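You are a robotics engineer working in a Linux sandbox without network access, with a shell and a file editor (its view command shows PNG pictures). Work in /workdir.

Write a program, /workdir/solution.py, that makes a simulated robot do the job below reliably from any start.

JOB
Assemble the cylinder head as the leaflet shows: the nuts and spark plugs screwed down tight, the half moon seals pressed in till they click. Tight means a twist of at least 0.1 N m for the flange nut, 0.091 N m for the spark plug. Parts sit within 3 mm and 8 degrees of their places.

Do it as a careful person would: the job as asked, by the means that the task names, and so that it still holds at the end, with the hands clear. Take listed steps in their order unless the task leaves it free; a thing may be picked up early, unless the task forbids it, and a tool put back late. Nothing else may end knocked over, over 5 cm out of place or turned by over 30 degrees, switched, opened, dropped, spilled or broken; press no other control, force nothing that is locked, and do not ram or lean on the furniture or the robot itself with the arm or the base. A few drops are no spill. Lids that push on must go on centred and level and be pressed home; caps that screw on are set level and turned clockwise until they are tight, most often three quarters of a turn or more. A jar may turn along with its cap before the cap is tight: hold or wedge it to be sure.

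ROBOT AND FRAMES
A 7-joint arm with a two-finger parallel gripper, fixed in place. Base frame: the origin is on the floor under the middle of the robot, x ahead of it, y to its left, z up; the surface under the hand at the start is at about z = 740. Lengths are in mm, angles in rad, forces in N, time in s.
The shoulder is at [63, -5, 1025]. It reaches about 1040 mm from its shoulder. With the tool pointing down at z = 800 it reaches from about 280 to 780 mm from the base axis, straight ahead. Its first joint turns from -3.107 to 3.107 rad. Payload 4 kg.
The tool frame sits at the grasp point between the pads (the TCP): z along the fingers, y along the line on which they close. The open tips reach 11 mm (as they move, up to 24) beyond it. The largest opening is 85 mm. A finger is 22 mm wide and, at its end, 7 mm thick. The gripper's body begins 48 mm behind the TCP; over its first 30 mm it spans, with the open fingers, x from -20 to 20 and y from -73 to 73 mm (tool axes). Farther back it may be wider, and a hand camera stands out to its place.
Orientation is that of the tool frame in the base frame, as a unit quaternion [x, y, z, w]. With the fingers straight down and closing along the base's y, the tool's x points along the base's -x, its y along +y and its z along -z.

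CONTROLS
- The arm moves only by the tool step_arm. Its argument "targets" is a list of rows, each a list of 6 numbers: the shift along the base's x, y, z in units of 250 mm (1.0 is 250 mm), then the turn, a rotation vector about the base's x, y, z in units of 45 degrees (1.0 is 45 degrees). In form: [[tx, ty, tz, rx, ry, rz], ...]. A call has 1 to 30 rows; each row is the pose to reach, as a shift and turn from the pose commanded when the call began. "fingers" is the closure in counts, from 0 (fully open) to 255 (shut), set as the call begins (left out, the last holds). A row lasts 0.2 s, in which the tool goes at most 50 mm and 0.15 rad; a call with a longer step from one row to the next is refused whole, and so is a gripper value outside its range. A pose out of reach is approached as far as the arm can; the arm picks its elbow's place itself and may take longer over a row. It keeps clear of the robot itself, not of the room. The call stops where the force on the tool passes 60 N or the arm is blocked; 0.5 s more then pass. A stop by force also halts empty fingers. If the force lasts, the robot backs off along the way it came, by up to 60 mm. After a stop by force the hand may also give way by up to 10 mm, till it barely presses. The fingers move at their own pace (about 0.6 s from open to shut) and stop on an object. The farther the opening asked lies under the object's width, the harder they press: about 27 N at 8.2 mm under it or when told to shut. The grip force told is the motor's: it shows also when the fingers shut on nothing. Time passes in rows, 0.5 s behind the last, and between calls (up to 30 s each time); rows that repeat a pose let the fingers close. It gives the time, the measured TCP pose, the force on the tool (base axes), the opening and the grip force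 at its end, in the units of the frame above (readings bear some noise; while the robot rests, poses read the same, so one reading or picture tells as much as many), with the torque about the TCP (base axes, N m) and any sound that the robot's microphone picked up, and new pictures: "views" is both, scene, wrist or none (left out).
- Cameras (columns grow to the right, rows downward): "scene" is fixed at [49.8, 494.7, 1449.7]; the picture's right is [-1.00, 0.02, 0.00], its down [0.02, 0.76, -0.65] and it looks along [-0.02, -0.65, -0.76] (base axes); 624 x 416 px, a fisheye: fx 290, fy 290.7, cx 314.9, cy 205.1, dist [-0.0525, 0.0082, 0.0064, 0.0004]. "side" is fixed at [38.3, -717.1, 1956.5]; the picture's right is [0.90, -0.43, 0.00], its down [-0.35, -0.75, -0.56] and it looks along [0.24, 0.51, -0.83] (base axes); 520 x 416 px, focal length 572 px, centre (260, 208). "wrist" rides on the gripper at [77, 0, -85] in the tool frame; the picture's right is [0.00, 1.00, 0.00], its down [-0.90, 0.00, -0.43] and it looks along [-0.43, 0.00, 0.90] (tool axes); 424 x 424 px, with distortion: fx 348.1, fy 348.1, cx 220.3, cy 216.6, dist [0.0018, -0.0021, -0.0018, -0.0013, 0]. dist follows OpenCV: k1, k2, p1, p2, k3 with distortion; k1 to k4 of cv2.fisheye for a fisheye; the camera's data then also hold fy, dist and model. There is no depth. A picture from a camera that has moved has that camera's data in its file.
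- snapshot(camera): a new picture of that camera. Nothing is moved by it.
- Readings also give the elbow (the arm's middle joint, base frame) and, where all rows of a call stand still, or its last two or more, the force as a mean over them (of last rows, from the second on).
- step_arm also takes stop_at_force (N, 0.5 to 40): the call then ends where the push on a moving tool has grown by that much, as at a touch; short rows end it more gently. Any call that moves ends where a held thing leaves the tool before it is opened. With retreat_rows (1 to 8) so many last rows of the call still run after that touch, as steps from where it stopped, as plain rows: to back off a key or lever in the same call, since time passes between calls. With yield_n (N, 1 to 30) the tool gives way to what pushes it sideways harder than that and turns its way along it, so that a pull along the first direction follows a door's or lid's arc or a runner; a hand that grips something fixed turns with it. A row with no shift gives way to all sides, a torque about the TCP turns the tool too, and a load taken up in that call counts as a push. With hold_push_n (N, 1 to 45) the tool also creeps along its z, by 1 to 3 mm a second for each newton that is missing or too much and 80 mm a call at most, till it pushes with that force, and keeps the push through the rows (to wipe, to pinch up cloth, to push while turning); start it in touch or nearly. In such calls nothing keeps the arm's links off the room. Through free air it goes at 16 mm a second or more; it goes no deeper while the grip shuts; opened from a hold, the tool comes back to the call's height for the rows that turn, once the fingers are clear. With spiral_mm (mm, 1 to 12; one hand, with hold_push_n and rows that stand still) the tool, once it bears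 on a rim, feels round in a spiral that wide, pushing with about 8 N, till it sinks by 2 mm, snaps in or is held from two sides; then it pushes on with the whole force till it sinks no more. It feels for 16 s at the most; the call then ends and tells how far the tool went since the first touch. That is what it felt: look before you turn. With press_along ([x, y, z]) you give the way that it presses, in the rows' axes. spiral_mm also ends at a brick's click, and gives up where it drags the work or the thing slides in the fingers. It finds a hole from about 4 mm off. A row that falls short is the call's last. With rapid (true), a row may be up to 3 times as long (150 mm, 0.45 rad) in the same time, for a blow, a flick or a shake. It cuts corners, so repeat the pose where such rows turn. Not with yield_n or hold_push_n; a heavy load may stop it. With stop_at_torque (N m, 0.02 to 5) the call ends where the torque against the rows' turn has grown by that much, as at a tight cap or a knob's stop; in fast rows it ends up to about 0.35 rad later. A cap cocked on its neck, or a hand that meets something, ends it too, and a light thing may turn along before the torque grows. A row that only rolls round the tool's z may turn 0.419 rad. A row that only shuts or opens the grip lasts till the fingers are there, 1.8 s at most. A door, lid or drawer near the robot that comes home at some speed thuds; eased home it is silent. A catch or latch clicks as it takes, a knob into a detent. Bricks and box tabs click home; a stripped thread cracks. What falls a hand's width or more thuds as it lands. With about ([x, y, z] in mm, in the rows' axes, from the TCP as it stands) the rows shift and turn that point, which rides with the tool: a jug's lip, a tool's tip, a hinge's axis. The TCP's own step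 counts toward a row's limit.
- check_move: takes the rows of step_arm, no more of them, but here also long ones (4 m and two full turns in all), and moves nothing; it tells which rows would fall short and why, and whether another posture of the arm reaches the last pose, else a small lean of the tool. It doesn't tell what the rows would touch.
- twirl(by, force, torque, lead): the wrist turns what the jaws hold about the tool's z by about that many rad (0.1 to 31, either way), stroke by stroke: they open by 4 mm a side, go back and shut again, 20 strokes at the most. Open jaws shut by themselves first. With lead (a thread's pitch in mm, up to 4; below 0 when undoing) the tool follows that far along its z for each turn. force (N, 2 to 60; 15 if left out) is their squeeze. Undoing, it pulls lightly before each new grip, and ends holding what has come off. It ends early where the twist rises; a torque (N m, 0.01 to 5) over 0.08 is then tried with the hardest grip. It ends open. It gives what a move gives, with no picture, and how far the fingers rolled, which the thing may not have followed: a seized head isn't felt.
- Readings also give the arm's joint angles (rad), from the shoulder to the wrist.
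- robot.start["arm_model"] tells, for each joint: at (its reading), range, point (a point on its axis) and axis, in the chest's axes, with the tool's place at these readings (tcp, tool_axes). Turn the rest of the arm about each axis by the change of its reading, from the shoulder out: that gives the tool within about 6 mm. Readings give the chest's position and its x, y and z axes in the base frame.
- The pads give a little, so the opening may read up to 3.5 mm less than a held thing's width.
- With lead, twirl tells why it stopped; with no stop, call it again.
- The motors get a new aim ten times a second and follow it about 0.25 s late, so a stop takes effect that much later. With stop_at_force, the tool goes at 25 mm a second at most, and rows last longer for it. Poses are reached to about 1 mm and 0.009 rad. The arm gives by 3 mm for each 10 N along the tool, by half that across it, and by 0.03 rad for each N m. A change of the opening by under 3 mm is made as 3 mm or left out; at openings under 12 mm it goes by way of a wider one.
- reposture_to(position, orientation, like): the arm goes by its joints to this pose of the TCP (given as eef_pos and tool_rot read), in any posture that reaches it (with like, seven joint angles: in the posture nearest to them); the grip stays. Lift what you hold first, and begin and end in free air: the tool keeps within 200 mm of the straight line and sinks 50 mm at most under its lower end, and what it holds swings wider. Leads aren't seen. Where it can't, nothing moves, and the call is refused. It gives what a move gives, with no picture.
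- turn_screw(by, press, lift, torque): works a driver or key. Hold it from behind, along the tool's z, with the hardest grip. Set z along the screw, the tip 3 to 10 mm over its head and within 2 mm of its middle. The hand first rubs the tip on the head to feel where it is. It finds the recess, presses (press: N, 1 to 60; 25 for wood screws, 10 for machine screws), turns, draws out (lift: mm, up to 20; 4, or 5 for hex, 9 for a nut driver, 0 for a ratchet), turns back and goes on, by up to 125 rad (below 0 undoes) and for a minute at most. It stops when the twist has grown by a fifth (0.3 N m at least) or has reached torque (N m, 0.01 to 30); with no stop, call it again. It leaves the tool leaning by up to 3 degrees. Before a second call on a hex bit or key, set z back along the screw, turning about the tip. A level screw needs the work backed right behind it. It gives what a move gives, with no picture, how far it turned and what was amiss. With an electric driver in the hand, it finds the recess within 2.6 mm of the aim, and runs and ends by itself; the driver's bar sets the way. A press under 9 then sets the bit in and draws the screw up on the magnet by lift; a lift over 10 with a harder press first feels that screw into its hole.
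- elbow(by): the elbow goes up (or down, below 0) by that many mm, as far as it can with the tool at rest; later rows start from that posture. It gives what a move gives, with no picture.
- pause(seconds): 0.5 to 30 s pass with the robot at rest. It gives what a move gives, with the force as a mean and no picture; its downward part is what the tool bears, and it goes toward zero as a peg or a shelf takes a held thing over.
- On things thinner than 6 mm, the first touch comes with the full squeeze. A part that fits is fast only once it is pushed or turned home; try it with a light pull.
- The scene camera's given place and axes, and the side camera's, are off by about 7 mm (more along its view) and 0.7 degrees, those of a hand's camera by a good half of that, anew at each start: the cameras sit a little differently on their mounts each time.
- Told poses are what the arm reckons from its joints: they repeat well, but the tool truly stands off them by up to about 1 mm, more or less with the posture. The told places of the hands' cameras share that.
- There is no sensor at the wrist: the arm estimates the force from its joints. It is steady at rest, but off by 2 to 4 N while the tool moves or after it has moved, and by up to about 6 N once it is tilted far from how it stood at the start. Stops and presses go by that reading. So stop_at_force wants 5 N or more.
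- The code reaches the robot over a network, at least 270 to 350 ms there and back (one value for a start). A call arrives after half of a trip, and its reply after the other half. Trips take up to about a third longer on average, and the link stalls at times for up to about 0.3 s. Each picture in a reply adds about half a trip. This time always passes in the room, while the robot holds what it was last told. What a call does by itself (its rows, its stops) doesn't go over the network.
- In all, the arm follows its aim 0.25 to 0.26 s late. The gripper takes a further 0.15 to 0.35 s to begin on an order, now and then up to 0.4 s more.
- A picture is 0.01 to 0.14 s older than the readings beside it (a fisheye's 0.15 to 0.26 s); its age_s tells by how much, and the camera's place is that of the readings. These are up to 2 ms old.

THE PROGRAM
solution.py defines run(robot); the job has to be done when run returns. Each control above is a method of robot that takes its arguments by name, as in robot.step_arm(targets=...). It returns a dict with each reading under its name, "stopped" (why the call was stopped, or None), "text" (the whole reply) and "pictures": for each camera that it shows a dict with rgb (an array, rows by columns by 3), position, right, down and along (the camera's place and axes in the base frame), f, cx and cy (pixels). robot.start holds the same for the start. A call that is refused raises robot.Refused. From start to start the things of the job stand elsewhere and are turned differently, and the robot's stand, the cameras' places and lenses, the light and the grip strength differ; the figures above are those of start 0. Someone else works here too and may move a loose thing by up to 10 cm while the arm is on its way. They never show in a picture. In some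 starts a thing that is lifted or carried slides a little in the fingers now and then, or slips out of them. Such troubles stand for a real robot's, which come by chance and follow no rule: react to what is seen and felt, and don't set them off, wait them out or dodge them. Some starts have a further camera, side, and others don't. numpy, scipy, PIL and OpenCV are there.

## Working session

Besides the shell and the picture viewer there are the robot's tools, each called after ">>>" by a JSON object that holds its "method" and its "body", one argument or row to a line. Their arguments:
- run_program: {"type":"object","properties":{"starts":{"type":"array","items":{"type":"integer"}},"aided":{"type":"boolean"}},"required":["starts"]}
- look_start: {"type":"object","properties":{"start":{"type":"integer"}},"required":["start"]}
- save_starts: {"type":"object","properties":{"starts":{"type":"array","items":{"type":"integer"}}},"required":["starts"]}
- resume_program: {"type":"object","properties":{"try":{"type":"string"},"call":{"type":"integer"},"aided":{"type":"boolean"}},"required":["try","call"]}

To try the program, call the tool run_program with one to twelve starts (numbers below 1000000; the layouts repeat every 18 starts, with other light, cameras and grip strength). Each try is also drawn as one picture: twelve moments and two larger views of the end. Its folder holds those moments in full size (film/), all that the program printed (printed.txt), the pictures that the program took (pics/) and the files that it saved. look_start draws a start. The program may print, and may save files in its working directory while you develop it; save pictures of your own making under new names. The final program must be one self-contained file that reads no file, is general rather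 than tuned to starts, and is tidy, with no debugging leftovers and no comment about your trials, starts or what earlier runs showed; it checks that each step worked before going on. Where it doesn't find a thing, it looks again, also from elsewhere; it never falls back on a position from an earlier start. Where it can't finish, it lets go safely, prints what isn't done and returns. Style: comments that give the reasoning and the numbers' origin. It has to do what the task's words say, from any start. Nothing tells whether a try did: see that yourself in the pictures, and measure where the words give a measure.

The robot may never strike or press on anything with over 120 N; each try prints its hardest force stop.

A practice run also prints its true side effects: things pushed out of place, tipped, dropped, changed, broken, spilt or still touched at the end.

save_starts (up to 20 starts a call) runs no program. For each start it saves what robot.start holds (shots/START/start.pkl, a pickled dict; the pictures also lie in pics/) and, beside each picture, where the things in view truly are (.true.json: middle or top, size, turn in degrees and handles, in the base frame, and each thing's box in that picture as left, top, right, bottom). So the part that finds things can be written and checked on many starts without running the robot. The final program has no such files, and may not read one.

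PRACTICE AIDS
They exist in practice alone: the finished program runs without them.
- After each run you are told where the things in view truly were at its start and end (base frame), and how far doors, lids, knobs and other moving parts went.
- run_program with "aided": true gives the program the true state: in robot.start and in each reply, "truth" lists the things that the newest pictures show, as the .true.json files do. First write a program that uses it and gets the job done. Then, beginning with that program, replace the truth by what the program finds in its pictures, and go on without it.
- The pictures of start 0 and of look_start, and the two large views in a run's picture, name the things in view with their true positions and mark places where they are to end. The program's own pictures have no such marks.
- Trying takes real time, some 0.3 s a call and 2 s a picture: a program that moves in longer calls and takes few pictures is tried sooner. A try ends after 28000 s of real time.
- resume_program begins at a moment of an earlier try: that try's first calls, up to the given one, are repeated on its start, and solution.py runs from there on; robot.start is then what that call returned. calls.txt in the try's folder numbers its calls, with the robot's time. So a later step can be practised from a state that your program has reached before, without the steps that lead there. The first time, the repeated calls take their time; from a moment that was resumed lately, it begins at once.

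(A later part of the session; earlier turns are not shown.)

```bash
cd /workdir && wc -l src/*.py && cat src/a_geom.py src/b_models.py
```

```text
   149 src/a_geom.py
   191 src/b_models.py
   228 src/c_vision.py
   133 src/d_arm.py
   459 src/e_scene.py
   259 src/f_plan.py
   478 src/g_job.py
     9 src/z_run.py
  1906 total
import collections
import functools
import itertools

import cv2
import numpy as np
from scipy.spatial import ConvexHull
from scipy.spatial.transform import Rotation

# ---------------------------------------------------------------- geometry
# Lengths in mm, angles in rad. A pose is a 4 x 4 matrix in the base frame.

X, Y, Z = np.eye(3)
rad = np.radians
norm = np.linalg.norm
TABLE = 740.0                   # height of the bench, from the task


class Trouble(Exception):
    """A step did not work; the caller may look again and retry."""


class Stuck(Exception):
    """There is nothing left to try."""


def unit(v):
    v = np.asarray(v, float)
    return v / (norm(v, axis=-1, keepdims=True) + 1e-12)


def wrap(a):
    return (a + np.pi) % (2 * np.pi) - np.pi


def rot(v):
    return Rotation.from_rotvec(v).as_matrix()


def rotvec(R):
    return Rotation.from_matrix(R[:3, :3]).as_rotvec()


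def angle(a, b):
    return float(np.arccos(np.clip(unit(a) @ unit(b), -1, 1)))


def align(a, b):
    """The shortest turn that takes direction a to direction b."""
    return rot(unit(np.cross(a, b)) * angle(a, b))


def pose(p=(0, 0, 0), R=np.eye(3)):
    T = np.eye(4)
    T[:3, :3], T[:3, 3] = R, p
    return T


def turn(v):
    return pose(R=rot(v))


def inv(T):
    return pose(-T[:3, :3].T @ T[:3, 3], T[:3, :3].T)


def apply(T, P):
    return np.asarray(P, float) @ T[:3, :3].T + T[:3, 3]


def shifted(T, d):
    return pose(T[:3, 3] + d, T[:3, :3])


def backed(T, d):
    """A tool pose drawn back by d along its fingers."""
    return shifted(T, -d * T[:3, 2])


def nudged(T, x):
    """T shifted by x[:3] and turned by x[3:6], both in its own axes."""
    return T @ pose(x[:3], rot(x[3:6]))


def levelled(T, z):
    """T stood upright at the height z."""
    return pose((*T[:2, 3], z), align(T[:3, 2], Z) @ T[:3, :3])


def heading(yaw, pitch=0.0, roll=0.0):
    """Tool axes with the fingers down and the hand camera looking towards yaw.

    pitch leans the fingers that way too (it lifts the camera), roll leans them sideways."""
    return rot(Z * yaw) @ rot(-Y * pitch) @ rot(X * roll) @ np.diag([-1.0, 1, -1])


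def box(xs, ys, zs):
    return np.array(list(itertools.product(xs, ys, zs)), float)


def ring(centre, r, n, u=X, v=Y, start=0.0, end=2 * np.pi):
    t = np.linspace(start, end, n, endpoint=end - start < 6.28)[:, None]
    return np.asarray(centre, float) + r * (np.cos(t) * u + np.sin(t) * v)


def drum(a, b, r, n=12):
    """The corners of an n-sided cylinder from a to b."""
    R = align(Z, np.subtract(b, a))
    return np.vstack([ring(c, r, n, R[:, 0], R[:, 1]) for c in (a, b)])


class Body:
    """A solid made of convex pieces, each given by its corners."""

    def __init__(self, pieces):
        self.pieces = pieces
        planes, points = [], []
        for corners in pieces:
            hull = ConvexHull(corners)
            faces = hull.equations
            planes.append(faces[np.unique(faces.round(3), axis=0, return_index=True)[1]])
            # Points along the creases stand for the piece when two bodies are tested for contact.
            for i, k in zip(*np.nonzero(hull.neighbors > np.arange(len(faces))[:, None])):
                if faces[i, :3] @ faces[hull.neighbors[i, k], :3] < 0.99:
                    a, b = corners[np.delete(hull.simplices[i], k)]
                    points.append(np.linspace(a, b, 2 + int(np.sqrt(norm(b - a)) * 0.7)))
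        self.planes = np.vstack(planes)
        self.firsts = np.cumsum([0] + [len(p) for p in planes[:-1]])
        self.points = np.unique(np.vstack(points).round(2), axis=0)
        self.radius = norm(self.points, axis=1).max()

    def gap(self, P):
        """Distance from each point to the body (a lower bound; below 0 inside)."""
        return np.maximum.reduceat(self.planes[:, :3] @ P.T + self.planes[:, 3:], self.firsts).min(0)

    def lowest(self, T):
        """The height of the body's lowest point at the pose T."""
        return (self.points @ T[2, :3]).min() + T[2, 3]

    def hides(self, P, eye, skin=0.4):
        """Whether the body, less its skin, lies between each point and the eye."""
        at_point = self.planes[:, :3] @ P.T + self.planes[:, 3:] + skin
        slope = self.planes[:, :3] @ (eye - P).T
        cross = -at_point / np.where(abs(slope) < 1e-9, 1e-9, slope)
        enter = np.maximum.reduceat(np.where(slope < 0, cross, 0), self.firsts)
        leave = np.minimum.reduceat(np.where(slope >= 0, cross, 1), self.firsts)
        return (np.maximum(enter, 0) < np.minimum(leave, 1)).any(0)


# ---------------------------------------------------------------- the things
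# All sizes were measured with the hand camera. Edges are rows of a point and a direction.

def line(a, b, step=2.0):
    a, b = np.array(a, float), np.array(b, float)
    n = max(1, round(norm(b - a) / step))
    return np.c_[a + (b - a) * (np.arange(n)[:, None] + 0.5) / n, np.tile(unit(b - a), (n, 1))]


def chain(corners, step=2.0, closed=False):
    corners = list(corners) + list(corners[:1]) * closed
    return np.vstack([line(a, b, step) for a, b in zip(corners, corners[1:])])


def arc(centre, r, step=2.0, u=X, v=Y, start=0.0, end=2 * np.pi):
    n = max(3, round(r * (end - start) / step))
    t = start + (end - start) * (np.arange(n)[:, None] + 0.5) / n
    return np.c_[centre + r * (np.cos(t) * u + np.sin(t) * v), np.cos(t) * v - np.sin(t) * u]


def frame(xs, ys, z, step):
    return chain(box(xs, ys, [z])[[0, 1, 3, 2]], step, closed=True)


def hexagon(flats, low, high, step):
    """The body and the edges of a hex whose flats face the y axis."""
    bottom, top = (ring(Z * z, flats / np.sqrt(3), 6) for z in (low, high))
    return np.vstack([bottom, top]), np.vstack([chain(top, step, True), *(line(a, b, step) for a, b in zip(bottom, top))])


class Shape:
    """A kind of thing: its body, its sharp edges, and its round stretches (a, b, r), whose outline moves with the eye.

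    rests lists the ways it can lie, each as a tilt (rotation vector) and the turn after which it looks the same
    (both in degrees); spindle is the axis about which it is roundest and the number of turns about it that
    look unlike at a glance; colour is how it stands out from the wood."""

    def __init__(self, name, pieces, edges, rounds=(), step=2.0, rests=(), spindle=(Z, 1), colour="grey"):
        self.name, self.body, self.sharp, self.colour = name, Body(pieces), np.vstack(edges), colour
        self.rests, self.spindle = [(rot(rad(tilt)), rad(period)) for tilt, period in rests], spindle
        self.axes = np.vstack([np.zeros((0, 7))] + [
            np.insert(line(a, b, step), 6, r, axis=1) for a, b, r in rounds])

    def edges(self, eye):
        """The edges that the shape does not itself hide from the eye (all in its own frame)."""
        centre, along, r = self.axes[:, :3], self.axes[:, 3:6], self.axes[:, 6:]
        side = unit(np.cross(along, eye - centre)) * r
        E = np.vstack([self.sharp, np.c_[centre + side, along], np.c_[centre - side, along]])
        return E[~self.body.hides(E[:, :3], eye)]


SIDES = (-1, 1)
# The head's frame lies on the bench below the middle of the camshaft, x along it, the plugs' shelf on -y.
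RIM, FLOOR, SHELF, BOSS_TOP, STUD_TOP = 98.0, 73.0, 44.8, 65.3, 124.5
BORES = [(x, 0.0) for x in (-103.2, -46.8, 46.8, 103.2)]
TOWERS = [(-75.0, 0.0), (75.0, 0.0)]
STUDS = [(x, y) for x, _ in TOWERS for y in (-25.0, 25.0)]
NOTCHES = [(-151.0, 0.0), (151.0, 0.0)]
BOSSES = [(-60.0, -85.9), (60.0, -85.9)]


def head_shape():
    pieces = [box((-158, 158), (-103.5, 56.5), (0, SHELF)), box((-155, 155), (-52.6, 52.6), (0, FLOOR))]
    edges = [chain([(-158, -53, SHELF), (-158, -103.5, SHELF), (158, -103.5, SHELF), (158, -53, SHELF)], 7),
             frame((-4, 4), (-31.7, 31.7), FLOOR, 4)]
    for s in SIDES:
        pieces += [box((-155, 155), (s * 46.2, s * 52.6), (FLOOR, RIM)),
                   box((s * 146.8, s * 155), (-52, 52), (FLOOR, RIM - 14.2)),
                   box((s * 66, s * 84), (-34, 34), (FLOOR, RIM - 10.3))]
        for x, y in ((155.1, 52.6), (146.8, 46.2)):
            edges += [chain([(-x, s * 14.2, RIM), (-x, s * y, RIM), (x, s * y, RIM), (x, s * 14.2, RIM)], 7),
                      arc((s * x, 0, RIM), 14.2, 5, Y, -Z, 0, np.pi)]
        edges += [arc((s * x, 0, RIM), 10.3, 5, Y, -Z, 0, np.pi) for x in (66, 84)]
        for k in SIDES:
            pieces += [box((s * 146.8, s * 155), (k * 14.2, k * 52), (FLOOR, RIM)),
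                       box((s * 66, s * 84), (k * 10.3, k * 34), (FLOOR, RIM))]
            edges.append(frame((s * 66, s * 84), (k * 10.3, k * 34), RIM, 4.5))
    pieces += [drum((*p, RIM), (*p, STUD_TOP), 4, 6) for p in STUDS]
    pieces += [drum((*p, SHELF), (*p, BOSS_TOP), 14.1, 8) for p in BOSSES]
    edges += [arc((*p, FLOOR), 14.5, 3.5) for p in BORES] + [arc((*p, STUD_TOP), 3.6, 3) for p in STUDS]
    edges += [arc((*p, BOSS_TOP), r, 3.5) for p in BOSSES for r in (6.1, 14.1)]
    return Shape("cylinder head", pieces, edges, [((*p, RIM), (*p, STUD_TOP), 3.8) for p in STUDS], 5)


# Each part's frame lies at the middle of its bounds, with z up as it is fitted.
def tappet_shape():
    edges = [arc(Z * 12, 13.1, 2.5), arc(Z * 11, 14, 2.5), arc(Z * -12, 14, 5), arc(Z * -12, 12, 2.5)]
    return Shape("tappet", [drum(Z * -12, Z * 11.6, 14, 16)], edges, [(Z * -12, Z * 11, 14)], 5,
                 rests=[(X * 0, 1), (X * 180, 1), (X * 90, 360)])


def camshaft_shape():
    def lobe(x, nose):      # a base circle of 13 mm and a nose of 5 mm, 14 mm apart; their tangents meet them at 0.96 rad
        return np.vstack([ring(X * x, 13, 12, nose, Z, 0.96, 2 * np.pi - 0.96), ring(X * x + 14 * nose, 5, 5, nose, Z, -0.96, 0.96)])

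    pieces, edges, rounds = [drum(X * -3, X * 3, 28.5), drum(X * -120, X * 120, 9.3, 8)], [], []
    for s in SIDES:
        edges += [arc(X * s * x, r, 4, Y, Z) for x, r in ((3, 27.5), (63, 10), (87, 10), (120, 9))]
        rounds += [(X * s * a, X * s * b, r) for a, b, r in ((3, 41, 9), (53, 63, 9), (63, 87, 10), (87, 97, 9), (109, 120, 9))]
        for ends, nose in (((41, 53), Y * s), ((97, 109), -Y * s)):
            faces = [lobe(s * x, nose) for x in ends]
            pieces.append(np.vstack(faces))
            edges += [chain(face, 4, True) for face in faces]
    return Shape("camshaft", pieces, edges, rounds, 4, spindle=(X, 1))


def cap_shape():
    pieces, edges = [box((-9, 9), (-11, 11), (1.3, 9))], [frame((-9, 9), (-34, 34), 9, 2.5)]
    for s in SIDES:
        pieces.append(box((-9, 9), (s * 10.3, s * 34), (-9, 9)))
        edges += [frame((-9, 9), (s * 10.3, s * 34), -9, 2.5), arc((s * 9, 0, -9), 10.3, 2, Y, Z, 0, np.pi)]
        edges += [arc((0, s * 25, k * 9), 4.5, 1.5) for k in SIDES]
        edges += [line((k * 9, s * 34, -9), (k * 9, s * 34, 9), 2.5) for k in SIDES]
    return Shape("bearing cap", pieces, edges, rests=[(X * 0, 180), (Y * 90, 360), (Y * 180, 180), (X * 11, 360)],
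                 spindle=(Y, 16))


def nut_shape():
    hex_body, hex_edges = hexagon(13, -3.5, 5.5, 1.5)
    edges = [hex_edges, arc(Z * -5.5, 8.5, 1.5), arc(Z * -3.5, 8.5, 2.5)] + [arc(Z * s * 5.5, 4.2, 1) for s in SIDES]
    return Shape("flange nut", [hex_body, drum(Z * -5.5, Z * -3.5, 8.5)], edges, colour="brass",
                 rests=[(X * 0, 60), (X * 180, 60), (X * 100, 360), (X * 40, 360)])


def seal_shape():
    def half(xs, r):
        return np.vstack([ring((x, 0, 8.7), r, 9, Y, -Z, 0, np.pi) for x in xs])

    pieces, edges = [half((-4.4, 4.4), 14.2)], []
    for s in SIDES:
        pieces.append(half((s * 4.4, s * 7.5), 17.4))
        outline = [(7.5, -17.4), (7.5, 17.4), (4.4, 17.4), (4.4, 14.2), (-4.4, 14.2), (-4.4, 17.4), (-7.5, 17.4)]
        edges += [chain([(s * x, s * y, 8.7) for x, y in outline], 1.5),
                  arc((s * 7.5, 0, 8.7), 17.4, 1.5, Y, -Z, 0, np.pi),
                  arc((s * 4.4, 0, 8.7), 17.4, 3, Y, -Z, 0, np.pi)]
    return Shape("half moon seal", pieces, edges, colour="black", spindle=(X, 18),
                 rests=[(X * 0, 180), (X * 180, 180), (Y * 90, 360), (X * 20, 360), (X * 40, 360), (X * 65, 360)])


def plug_shape():
    hex_body, hex_edges = hexagon(16, -16, -6, 2)
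    rounds = [(Z * 27, Z * 34.5, 3), (Z * -6, Z * 25, 5.3), (Z * -34.5, Z * -21.5, 6)]
    pieces = [hex_body, drum(Z * -21.5, Z * -16, 8.3, 8)] + [drum(*r, 8) for r in rounds]
    edges = [hex_edges, arc(Z * 34.5, 3, 1.5), arc(Z * 27, 3, 1.5), arc(Z * -6, 5.3), arc(Z * -21.5, 8.3, 3),
             arc(Z * -34.5, 6, 3)]
    return Shape("spark plug", pieces, edges, rounds, rests=[(X * 0, 60), (X * 92, 360)])


HEAD, TAPPET, CAMSHAFT, CAP = head_shape(), tappet_shape(), camshaft_shape(), cap_shape()
NUT, SEAL, PLUG = nut_shape(), seal_shape(), plug_shape()

# The leaflet leans back from its front edge on a foot plate. The boards lie under the parts at the start:
# one with a block for the plugs and two cradles, one with two saddles for the camshaft.
LEAFLET = Shape("leaflet", [np.vstack([box((-210, 210), (-2, 191), (0, 4)), box((-210, 210), (147, 153), [266])])],
                [frame((-210, 210), (-1, 191), 3, 12),
                 chain([(-210, 0, 4), (-210, 148, 265), (210, 148, 265), (210, 0, 4)], 12)])
PLUG_BOARD = Shape("plugs' board", [box((-85, 85), (-140, 140), (0, 9)), box((-85, 85), (-140, -80), (0, 21))]
                   + [box((s * 31, s * 39), (76, 124), (0, 28)) for s in SIDES],
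                   [frame((-85, 85), (-80, 140), 8, 8), frame((-85, 85), (-140, -80), 21, 8)])
CAM_BOARD = Shape("camshaft's board", [box((-140, 140), (-150, 40), (0, 9))]
                  + [box((s * 69, s * 81), (-19, 19), (0, 41)) for s in SIDES],
                  [frame((-140, 140), (-149.5, 40), 8, 8)])

STROKE = 85.3                   # the jaws' largest opening


def tip_reach(width):
    """How far the finger tips stand beyond the TCP: 11 mm when open, up to 24 on their 57.5 mm links."""
    return np.sqrt(57.5 ** 2 - (37 - (STROKE - width) / 2) ** 2) - 33


@functools.lru_cache(maxsize=None)
def fingers(width):
    """The pads and their linkage in the tool frame, at an opening in whole mm."""
    tip, h = tip_reach(width), width / 2
    pieces = []
    for s in SIDES:
        pieces += [box((-11, 11), (s * h, s * (h + 7.5)), (tip - 38, tip)),
                   np.vstack([box((-8, 8), (s * (h + 7), s * (h + 9)), [tip - 17]),
                              box((-14, 14), (s * (h + 7), s * (h + 31)), [tip - 40])]),
                   np.vstack([box((-20, 20), (s * h, s * (h + 31)), [tip - 40]),
                              box((-20, 20), (0, s * max(h + 31, 64)), (-62, -95))])]
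    return Body(pieces)


# The gripper's body, the hand camera, a box opposite it, the arm's own camera and its wrist.
PALM = Body([box((-20, 20), (-42, 42), (-48, -78)), drum(Z * -76, Z * -145, 1) * [39, 44, 1],
             box((30, 103), (-23, 23), (-125, -76)), box((-53, -30), (-25, 25), (-130, -75)),
             box((30, 90), (-47, 47), (-175, -145)), drum(Z * -140, Z * -310, 48)])
```

```bash
cd /workdir && cat src/c_vision.py src/d_arm.py
```

```text
# ---------------------------------------------------------------- seeing

def told_pose(picture):
    u, _, v = np.linalg.svd(np.array([picture["right"], picture["down"], picture["along"]]).T)
    return pose(picture["position"], u @ v)


class Mount:
    """The hand camera: where it sits on the tool, as told and as calibrated, and how the bench looks to it."""

    def __init__(self, tool, picture):
        self.told = self.T = inv(tool) @ told_pose(picture)
        self.wood = None

    def learn_wood(self, views):
        """The wood is the warmer of the two big classes of pixels; the other is all that is grey."""
        tints = np.hstack([np.array(view.tints)[:, view.rgb[..., 0] > 60][:, ::7] for view in views])
        split = np.median(tints[0])
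        for _ in range(20):
            split = (np.median(tints[0, tints[0] >= split]) + np.median(tints[0, tints[0] <= split])) / 2
        self.wood = np.median(tints[:, tints[0] >= split], 1)


class View:
    """A picture from the hand camera."""

    def __init__(self, picture, tool, width, mount):
        self.rgb, self.mount, self.fingers = picture["rgb"], mount, fingers(min(85, round(width)))
        # The picture's axes are told with more digits than the tool's.
        self.tool = pose(tool[:3, 3], told_pose(picture)[:3, :3] @ mount.told[:3, :3].T)
        self.focal = np.array([picture["f"], picture.get("fy", picture["f"])])
        self.centre = np.array([picture["cx"], picture["cy"]])
        self.dist = np.array(picture.get("dist", np.zeros(5)), float)
        self.size = np.array(self.rgb.shape[1::-1])
        # In logarithms a contrast is the same in light and in shade; 25 counts keep the grain in the dark down.
        self.image = np.log(cv2.GaussianBlur(self.rgb.astype(np.float32), (0, 0), 0.6) + 25)

    @property
    def T(self):
        return self.tool @ self.mount.T

    def tints(self):
        """Warmth (red over blue), yellowness and brightness, as logarithms; the first two ignore shadows."""
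        r, g, b = np.log(cv2.GaussianBlur(self.rgb.astype(np.float32), (0, 0), 0.8) + 6).transpose(2, 0, 1)
        return r - b, 2 * g - r - b, g

    def colours(self):
        """From 0 to 1, how much each pixel is wood, and how much more grey, brass, red or black than the wood near it.

        Grey things are 0.3 to 0.6 less warm than the wood, brass is 0.3 to 0.7 yellower, rubber 0.7 and more darker.
        The floor can be as warm as the wood, but is far darker."""
        usual = self.mount.wood
        wood = ((abs(self.tints[0] - usual[0]) < 0.2) & (self.tints[2] > usual[2] - 0.7)).astype(np.float32)
        share = cv2.blur(wood, (91, 91)) + 0.01
        warm, yellow, bright = (tint - (cv2.blur(tint * wood, (91, 91)) + 0.01 * np.float32(level)) / share
                                for tint, level in zip(self.tints, usual))
        grey = np.clip(-warm / 0.2 - 0.5, 0, 1)
        return {"wood": wood, "grey": grey, "brass": np.clip(yellow / 0.2 - 0.5, 0, 1) * np.clip(warm / 0.2 + 1, 0, 1),
                "red": (warm > 0.3) & (yellow < -0.15),
                "black": np.clip(-bright / 0.4 - 1, 0, 1) * np.maximum(grey, np.clip(-bright / 0.4 - 3, 0, 1))}

    def edge_maps(self):
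        """For 8 directions of the normal, how clear an edge each pixel has (0 to 255)."""
        gx, gy = (cv2.Sobel(self.image, -1, dx, 1 - dx, scale=1 / 8) for dx in (1, 0))
        a, b = (gx * gx - gy * gy).sum(2), 2 * (gx * gy).sum(2)
        across = [np.maximum(a * np.cos(t) + b * np.sin(t), 0) for t in np.arange(8) * np.pi / 4]
        return np.stack([255 * g / (g + FAINT ** 2) for g in across], -1).astype(np.uint8)

    def silhouette(self, things):
        """The pixels that the things (body, pose) cover."""
        mask = np.zeros(self.rgb.shape[:2], np.uint8)
        for body, T in things:
            for corners in body.pieces:
                p = apply(inv(self.T) @ T, corners)
                p = p[p[:, 2] > 5]
                if len(p) > 2:
                    uv = np.clip(p[:, :2] / p[:, 2:] * self.focal + self.centre, -2e4, 2e4)
                    cv2.fillConvexPoly(mask, cv2.convexHull((uv * 8).astype(np.int32)), 1, shift=3)
        return mask

    def scale(self, p):
        """Pixels per mm at a point."""
        return self.focal[0] / max(apply(inv(self.T), p)[2], 30)

    def pixels(self, p):
        """Where points in the camera's own frame show."""
        x, y = np.moveaxis(np.clip(p[..., :2] / np.maximum(p[..., 2:], 1), -2, 2), -1, 0)
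        k1, k2, p1, p2, k3 = self.dist
        r2 = x * x + y * y
        gain = 1 + r2 * (k1 + r2 * (k2 + r2 * k3))
        return np.stack([x * gain + 2 * p1 * x * y + p2 * (r2 + 2 * x * x),
                         y * gain + 2 * p2 * x * y + p1 * (r2 + 2 * y * y)], -1) * self.focal + self.centre

    def project(self, P):
        return self.pixels(apply(inv(self.T), P))

    def ground(self, uv, z):
        """The point at height z that shows at each pixel."""
        K = np.array([[self.focal[0], 0, self.centre[0]], [0, self.focal[1], self.centre[1]], [0, 0, 1]])
        flat = cv2.undistortPoints(np.asarray(uv, float).reshape(-1, 1, 2), K, self.dist)[:, 0]
        rays = np.c_[flat, np.ones(len(flat))] @ self.T[:3, :3].T
        return (self.T[:3, 3] + rays * (z - self.T[2, 3]) / np.minimum(rays[:, 2:], -0.05)).reshape(*np.shape(uv)[:-1], 3)

    def shows(self, P, blockers=(), margin=4):
        """Whether each point lies in the picture, and not behind the fingers or a blocker (body, pose)."""
        uv = self.project(P)
        seen = (uv > margin).all(1) & (uv < self.size - 1 - margin).all(1)
        for body, T in [(self.fingers, self.tool), *blockers]:
            if seen.any():
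                back = inv(T)
                seen[seen] = ~body.hides(apply(back, P[seen]), apply(back, self.T[:3, 3]),
                                         -1.0 if body is self.fingers else 0.8)
        return seen

    def outline(self, shape, T, blockers=(), tweak=np.zeros(6)):
        """The visible edges of a shape at T: points in the camera's frame, their pixels, their normals there."""
        local = inv(nudged(self.T, tweak)) @ T
        E = shape.edges(inv(local)[:3, 3])
        E = E[self.shows(apply(T, E[:, :3]), blockers)]
        p = apply(local, E[:, :3])
        uv = self.pixels(p)
        along = (self.pixels(p + E[:, 3:] @ local[:3, :3].T * 0.1) - uv) * p[:, 2:] / self.focal * 10
        keep = norm(along, axis=1) > 0.25       # an edge seen end-on has no direction
        return p[keep], uv[keep], unit(along[keep]) @ [[0, 1], [-1, 0]]

    def edge_near(self, uv, normals, reach):
        """The offset along each normal to the likeliest edge within reach (px), and that edge's contrast."""
        s = np.arange(-reach - 1, reach + 1.01, 0.5)
        spots = (uv[:, None, None] + s[:, None, None] * normals[:, None, None]
                 + np.array([[-1], [0], [1]]) * (normals @ [[0, 1], [-1, 0]])[:, None, None])
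        spots = spots.reshape(len(uv), -1, 2).astype(np.float32)
        profile = cv2.remap(self.image, spots, None, cv2.INTER_CUBIC, borderMode=cv2.BORDER_REPLICATE)
        profile = profile.reshape(len(uv), len(s), 3, 3).mean(2)
        slope, s = norm(profile[:, 2:] - profile[:, :-2], axis=2), s[1:-1]
        peaks = (slope[:, 1:-1] >= slope[:, 2:]) & (slope[:, 1:-1] > slope[:, :-2])
        merit = peaks * np.sqrt(slope[:, 1:-1]) * np.exp(-(s[1:-1] / reach) ** 2)
        i, rows = merit.argmax(1) + 1, np.arange(len(uv))
        a, b, c = slope[rows, i - 1], slope[rows, i], slope[rows, i + 1]
        offset = s[i] + np.clip(0.25 * (a - c) / np.minimum(a - 2 * b + c, -1e-6), -0.5, 0.5)
        return offset, peaks.any(1) * b * b / (b * b + FAINT ** 2)


FAINT = 0.07                    # an edge of this slope (per px, in log colour) counts half; wood grain has less
VIEW_SPREAD = [0.25] * 3 + [0.0007] * 3     # how far the camera stands off the arm's reckoning from pose to pose
MOUNT_SPREAD = [4.0] * 3 + [0.008] * 3      # the task's figures for the told mount
LYING = [5, 5, 3, 0.08, 0.08, 0.3]          # the doubts about a first guess: shift, then turn
TUMBLED = [8, 8, 8, 0.25, 0.25, 0.25]
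LEVEL = [30, 30, 30, 0.002, 0.002, 0.5]
STANDING = [30, 30, 0.3, 0.0005, 0.0005, 0.5]


class Fit:
    """A shape's pose T, moved until its edges lie on the pictures' edges.

    spread is the doubt about the given pose (shift, then turn, in the given axes); reach lists the search
    widths in px, round by round. With calibrate the camera's mount is solved for as well.
    match is the share of the visible edges that were found, seen their number."""

    def __init__(self, shape, T, views, spread, reach=(5, 3, 2, 2), blockers=(), axes=np.eye(3), calibrate=False):
        self.shape, self.T = shape, T
        mount = views[0].mount
        prior = np.concatenate([spread, MOUNT_SPREAD if calibrate else [1e-6] * 6, VIEW_SPREAD * len(views)]) ** -2.0
        x = np.zeros(len(prior))
        if calibrate:
            off = inv(mount.told) @ mount.T
            x[6:12] = *off[:3, 3], *rotvec(off)
        for width in reach:
            J, d, contrast = self.measure(views, x, width, blockers, axes)
            step = np.zeros(len(x))
            for _ in range(4):      # reweighting, so that foreign edges lose their say
                weight = contrast / (1 + ((d - J @ step) / max(width / 4, 0.45)) ** 2) / max(width / 4, 0.6) ** 2
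                step = np.linalg.solve((J.T * weight) @ J + np.diag(prior), (J.T * weight) @ d - prior * x)
            x += step
            self.T = pose(self.T[:3, 3] + axes @ step[:3], rot(axes @ step[3:6]) @ self.T[:3, :3])
            if calibrate:
                mount.T = nudged(mount.told, x[6:12])
        hits = contrast * np.exp(-((d - J @ step) / 0.9) ** 2)
        self.seen, self.match = len(hits), hits.sum() / max(len(hits), 1)

    def measure(self, views, x, width, blockers, axes):
        """Each edge point's offset from its edge in the picture, and how the unknowns move it."""
        rows = [np.zeros((0, len(x) + 2))]
        for i, view in enumerate(views):
            own = slice(12 + 6 * i, 18 + 6 * i)
            p, uv, normals = view.outline(self.shape, self.T, blockers, x[own])
            if len(p):
                g = normals * view.focal / p[:, 2:]
                g = np.c_[g, -(g * p[:, :2]).sum(1) / p[:, 2]]
                lever = p - apply(inv(view.T), self.T[:3, 3])
                R = view.T[:3, :3].T @ axes
                J = np.zeros((len(p), len(x)))
                J[:, :6] = np.c_[g @ R, np.cross(lever, g) @ R]
                J[:, 6:12] = J[:, own] = -np.c_[g, np.cross(p, g)]
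                rows.append(np.column_stack([J, *view.edge_near(uv, normals, width)]))
        rows = np.vstack(rows)
        return rows[:, :-2], rows[:, -2], rows[:, -1]


def grow(mask, px):
    n = 2 * int(round(px)) + 1
    return cv2.dilate(mask, cv2.getStructuringElement(cv2.MORPH_ELLIPSE, (n, n)))


def search(shape, views, turns, spots, slack, blockers=(), resting=True):
    """For each turn, the spot where the shape's lowest point (or its middle) should go for its edges to meet most edges.

    Edges count within slack mm. Returns (score, pose) for each turn."""
    middle = spots.mean(0)
    maps = [cv2.GaussianBlur(grow(view.edge_maps, 0.6 * slack * view.scale(middle)), (0, 0),
                             0.5 * slack * view.scale(middle)) for view in views]
    results = []
    for R in turns:
        lift = -Z * (shape.body.points @ R[2]).min() * resting
        total, count = np.zeros(len(spots)), 0
        for view, edges in zip(views, maps):
            _, uv, normals = view.outline(shape, pose(middle + lift, R), blockers)
            shifts = view.project(spots + lift) - view.project(middle + lift)
            u, v = (np.clip((uv[:, None, i] + shifts[:, i] + 0.5).astype(int), 0, view.size[i] - 1) for i in (0, 1))
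            bins = np.round(np.arctan2(normals[:, 1], normals[:, 0]) * 8 / np.pi).astype(int) % 8
            total += edges[v, u, bins[:, None]].sum(0)
            count += len(uv)
        results.append((total.max() / 255 / (count + 10), pose(spots[total.argmax()] + lift, R)))
    return results




# ---------------------------------------------------------------- the arm

# Link lengths as robot.start["arm_model"] gives them.
UPPER_ARM, FOREARM, HAND = 420.8, 314.4, 309.5
SHOULDER = np.array([60.0, 0, 1025])
REACH = (252.0, 724.0)          # shoulder to wrist; the elbow's ends give 243 and 735


def posture(T):
    """Joint angles that put the tool at T with the elbow up; None if it is out of reach."""
    z = T[:3, 2]
    v = T[:3, 3] - HAND * z - SHOULDER
    d = norm(v)
    if not REACH[0] - 2 < d < REACH[1] + 2 or np.hypot(*v[:2]) < 150:
        return None
    azimuth = np.arctan2(v[1], v[0])
    out = np.array([np.cos(azimuth), np.sin(azimuth), 0])
    left = np.array([-out[1], out[0], 0])
    elbow = np.arccos((d * d - UPPER_ARM ** 2 - FOREARM ** 2) / (2 * UPPER_ARM * FOREARM))
    rise = np.arcsin(v[2] / d) + np.arccos((UPPER_ARM ** 2 + d * d - FOREARM ** 2) / (2 * UPPER_ARM * d))
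    fore = out * np.cos(rise - elbow) + Z * np.sin(rise - elbow)
    hinge, bend = unit(np.cross(fore, z)), angle(fore, z)
    twist = np.arctan2(-np.cross(left, hinge) @ fore, left @ hinge)
    spin = np.arctan2(np.cross(hinge, T[:3, 1]) @ z, -hinge @ T[:3, 1])
    return np.array([azimuth, np.pi / 2 - rise, 0, elbow, twist, bend, spin])


def strain(T):
    """How awkward a tool pose is for the arm: 0 is easy, inf is not to be used."""
    q = posture(T)
    # The joints end at 3.05 (5th, 7th) and 2.04 (6th); the wrist is singular where the 6th is 0.
    if q is None or abs(q[4]) > 1.75 or not 0.22 < q[5] < 1.93 or abs(q[6]) > 2.95:
        return np.inf
    return (0.3 * q[4] ** 2 + 0.05 * q[6] ** 2 + 8 * max(0, abs(q[6]) - 2.2) ** 2
            + 3 * max(0, 0.45 - q[5]) + 3 * max(0, q[5] - 1.75))


def to_polar(T):
    """A tool pose as the wrist's azimuth and radius, the TCP's height, the lean and the spin."""
    wrist = T[:3, 3] - HAND * T[:3, 2] - SHOULDER
    azimuth = np.arctan2(wrist[1], wrist[0])
    R = rot(-Z * azimuth) @ T[:3, :3]
    lean = align(-Z, R[:, 2])
    x = lean.T @ R[:, 0]
    return np.array([azimuth, np.hypot(*wrist[:2]), T[2, 3], *rotvec(lean)[:2], np.arctan2(x[1], x[0])])


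def from_polar(c):
    """The inverse of to_polar; the wrist is drawn in or out as far as the arm's reach asks."""
    R = rot(Z * c[0]) @ rot([c[3], c[4], 0]) @ heading(c[5] + np.pi)
    height = c[2] - HAND * R[2, 2] - SHOULDER[2]
    r = np.clip(c[1], *np.sqrt(np.maximum(np.square(REACH) - height ** 2, 0)))
    return pose(SHOULDER + [r * np.cos(c[0]), r * np.sin(c[0]), height] + HAND * R[:, 2], R)


def line_path(A, B, step=45.0, twist=0.14):
    """Poses along the straight line from A to B, within the limits of a row (50 mm, 0.15 rad)."""
    d, w = B[:3, 3] - A[:3, 3], rotvec(B[:3, :3] @ A[:3, :3].T)
    n = max(1, int(np.ceil(max(norm(d) / step, norm(w) / twist))))
    return [pose(A[:3, 3] + d * k / n, rot(w * k / n) @ A[:3, :3]) for k in range(1, n + 1)]


def polar_path(a, b, step):
    """Poses from a to b (polar), so that the way stays in reach and the last joint in range.

    The wrist takes the chord, which keeps a carried part over the bench, but stays 230 mm off the shoulder."""
    def between(t):
        c, swing = a + (b - a) * t, np.clip(abs(b[0] - a[0]), 0.01, 3.0)
        chord = np.sin(swing) / (np.sin((1 - t) * swing) / a[1] + np.sin(t * swing) / b[1])
        c[1] = max(chord, min(a[1], b[1], 230))
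        return from_polar(c)

    fine = [between(t) for t in np.linspace(0, 1, 25)]
    rows = np.cumsum([0] + [max(norm(Q[:3, 3] - P[:3, 3]) / step, norm(rotvec(Q @ inv(P))) / 0.135)
                            for P, Q in zip(fine, fine[1:])])
    marks = np.linspace(0, rows[-1], int(rows[-1]) + 2)[1:]
    return [between(t) for t in np.interp(marks, rows, np.linspace(0, 1, 25))]


def counts(width):
    """The closure to ask for an opening; the jaws are linear."""
    return int(np.clip(round(255 * (1 - width / STROKE)), 0, 255))


class Arm:
    """The robot's controls in terms of poses. Moves start from the measured pose, so nothing drifts."""

    def __init__(self, robot):
        self.robot, self.heard = robot, ""
        self.note(robot.start)

    def note(self, reply):
        self.reply = reply
        self.T = pose(reply["eef_pos"], Rotation.from_quat(reply["tool_rot"]).as_matrix())
        self.width = reply["grip_width"]
        self.stopped = reply.get("stopped") or ""
        self.heard += str(reply.get("heard") or "")
        self.joints = np.array(reply["joint angles"], float)
        return reply

    def rows(self, path):
        return [[float(x) for x in (*(P[:3, 3] - self.T[:3, 3]) / 250,
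                                    *rotvec(P[:3, :3] @ self.T[:3, :3].T) / (np.pi / 4))] for P in path]

    def follow(self, path, rest=0, views=None, **options):
        """Runs through the poses, in as few calls as may be. False if the arm stopped or fell short."""
        path = list(path) + [path[-1]] * rest
        while path:
            path[:1] = line_path(self.T, path[0], 48, 0.147)
            part = list(itertools.takewhile(
                lambda P: norm(rotvec(P[:3, :3] @ self.T[:3, :3].T)) < 2.9, path[:30]))
            path = path[len(part):]
            if views and not path:
                options["views"] = views
            self.note(self.robot.step_arm(targets=self.rows(part), **options))
            if self.stopped or "out of reach" in self.reply["text"]:
                return False
        return True

    def legs(self, T, over, step):
        """The way to T as three paths: up to the height over, across, and down."""
        a, b, q = to_polar(self.T), to_polar(T), posture(T)
        a[5] = self.joints[6] + wrap(a[5] - self.joints[6])
        if q is not None:
            b[5] = q[6] + wrap(b[5] - q[6])
        up, down = a.copy(), b.copy()
        up[2], down[2] = max(a[2], over), max(b[2], over)
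        return [polar_path(c, d, step) if norm(c - d) > 0.5 or c is up else []
                for c, d in ((a, up), (up, down), (down, b))]
```

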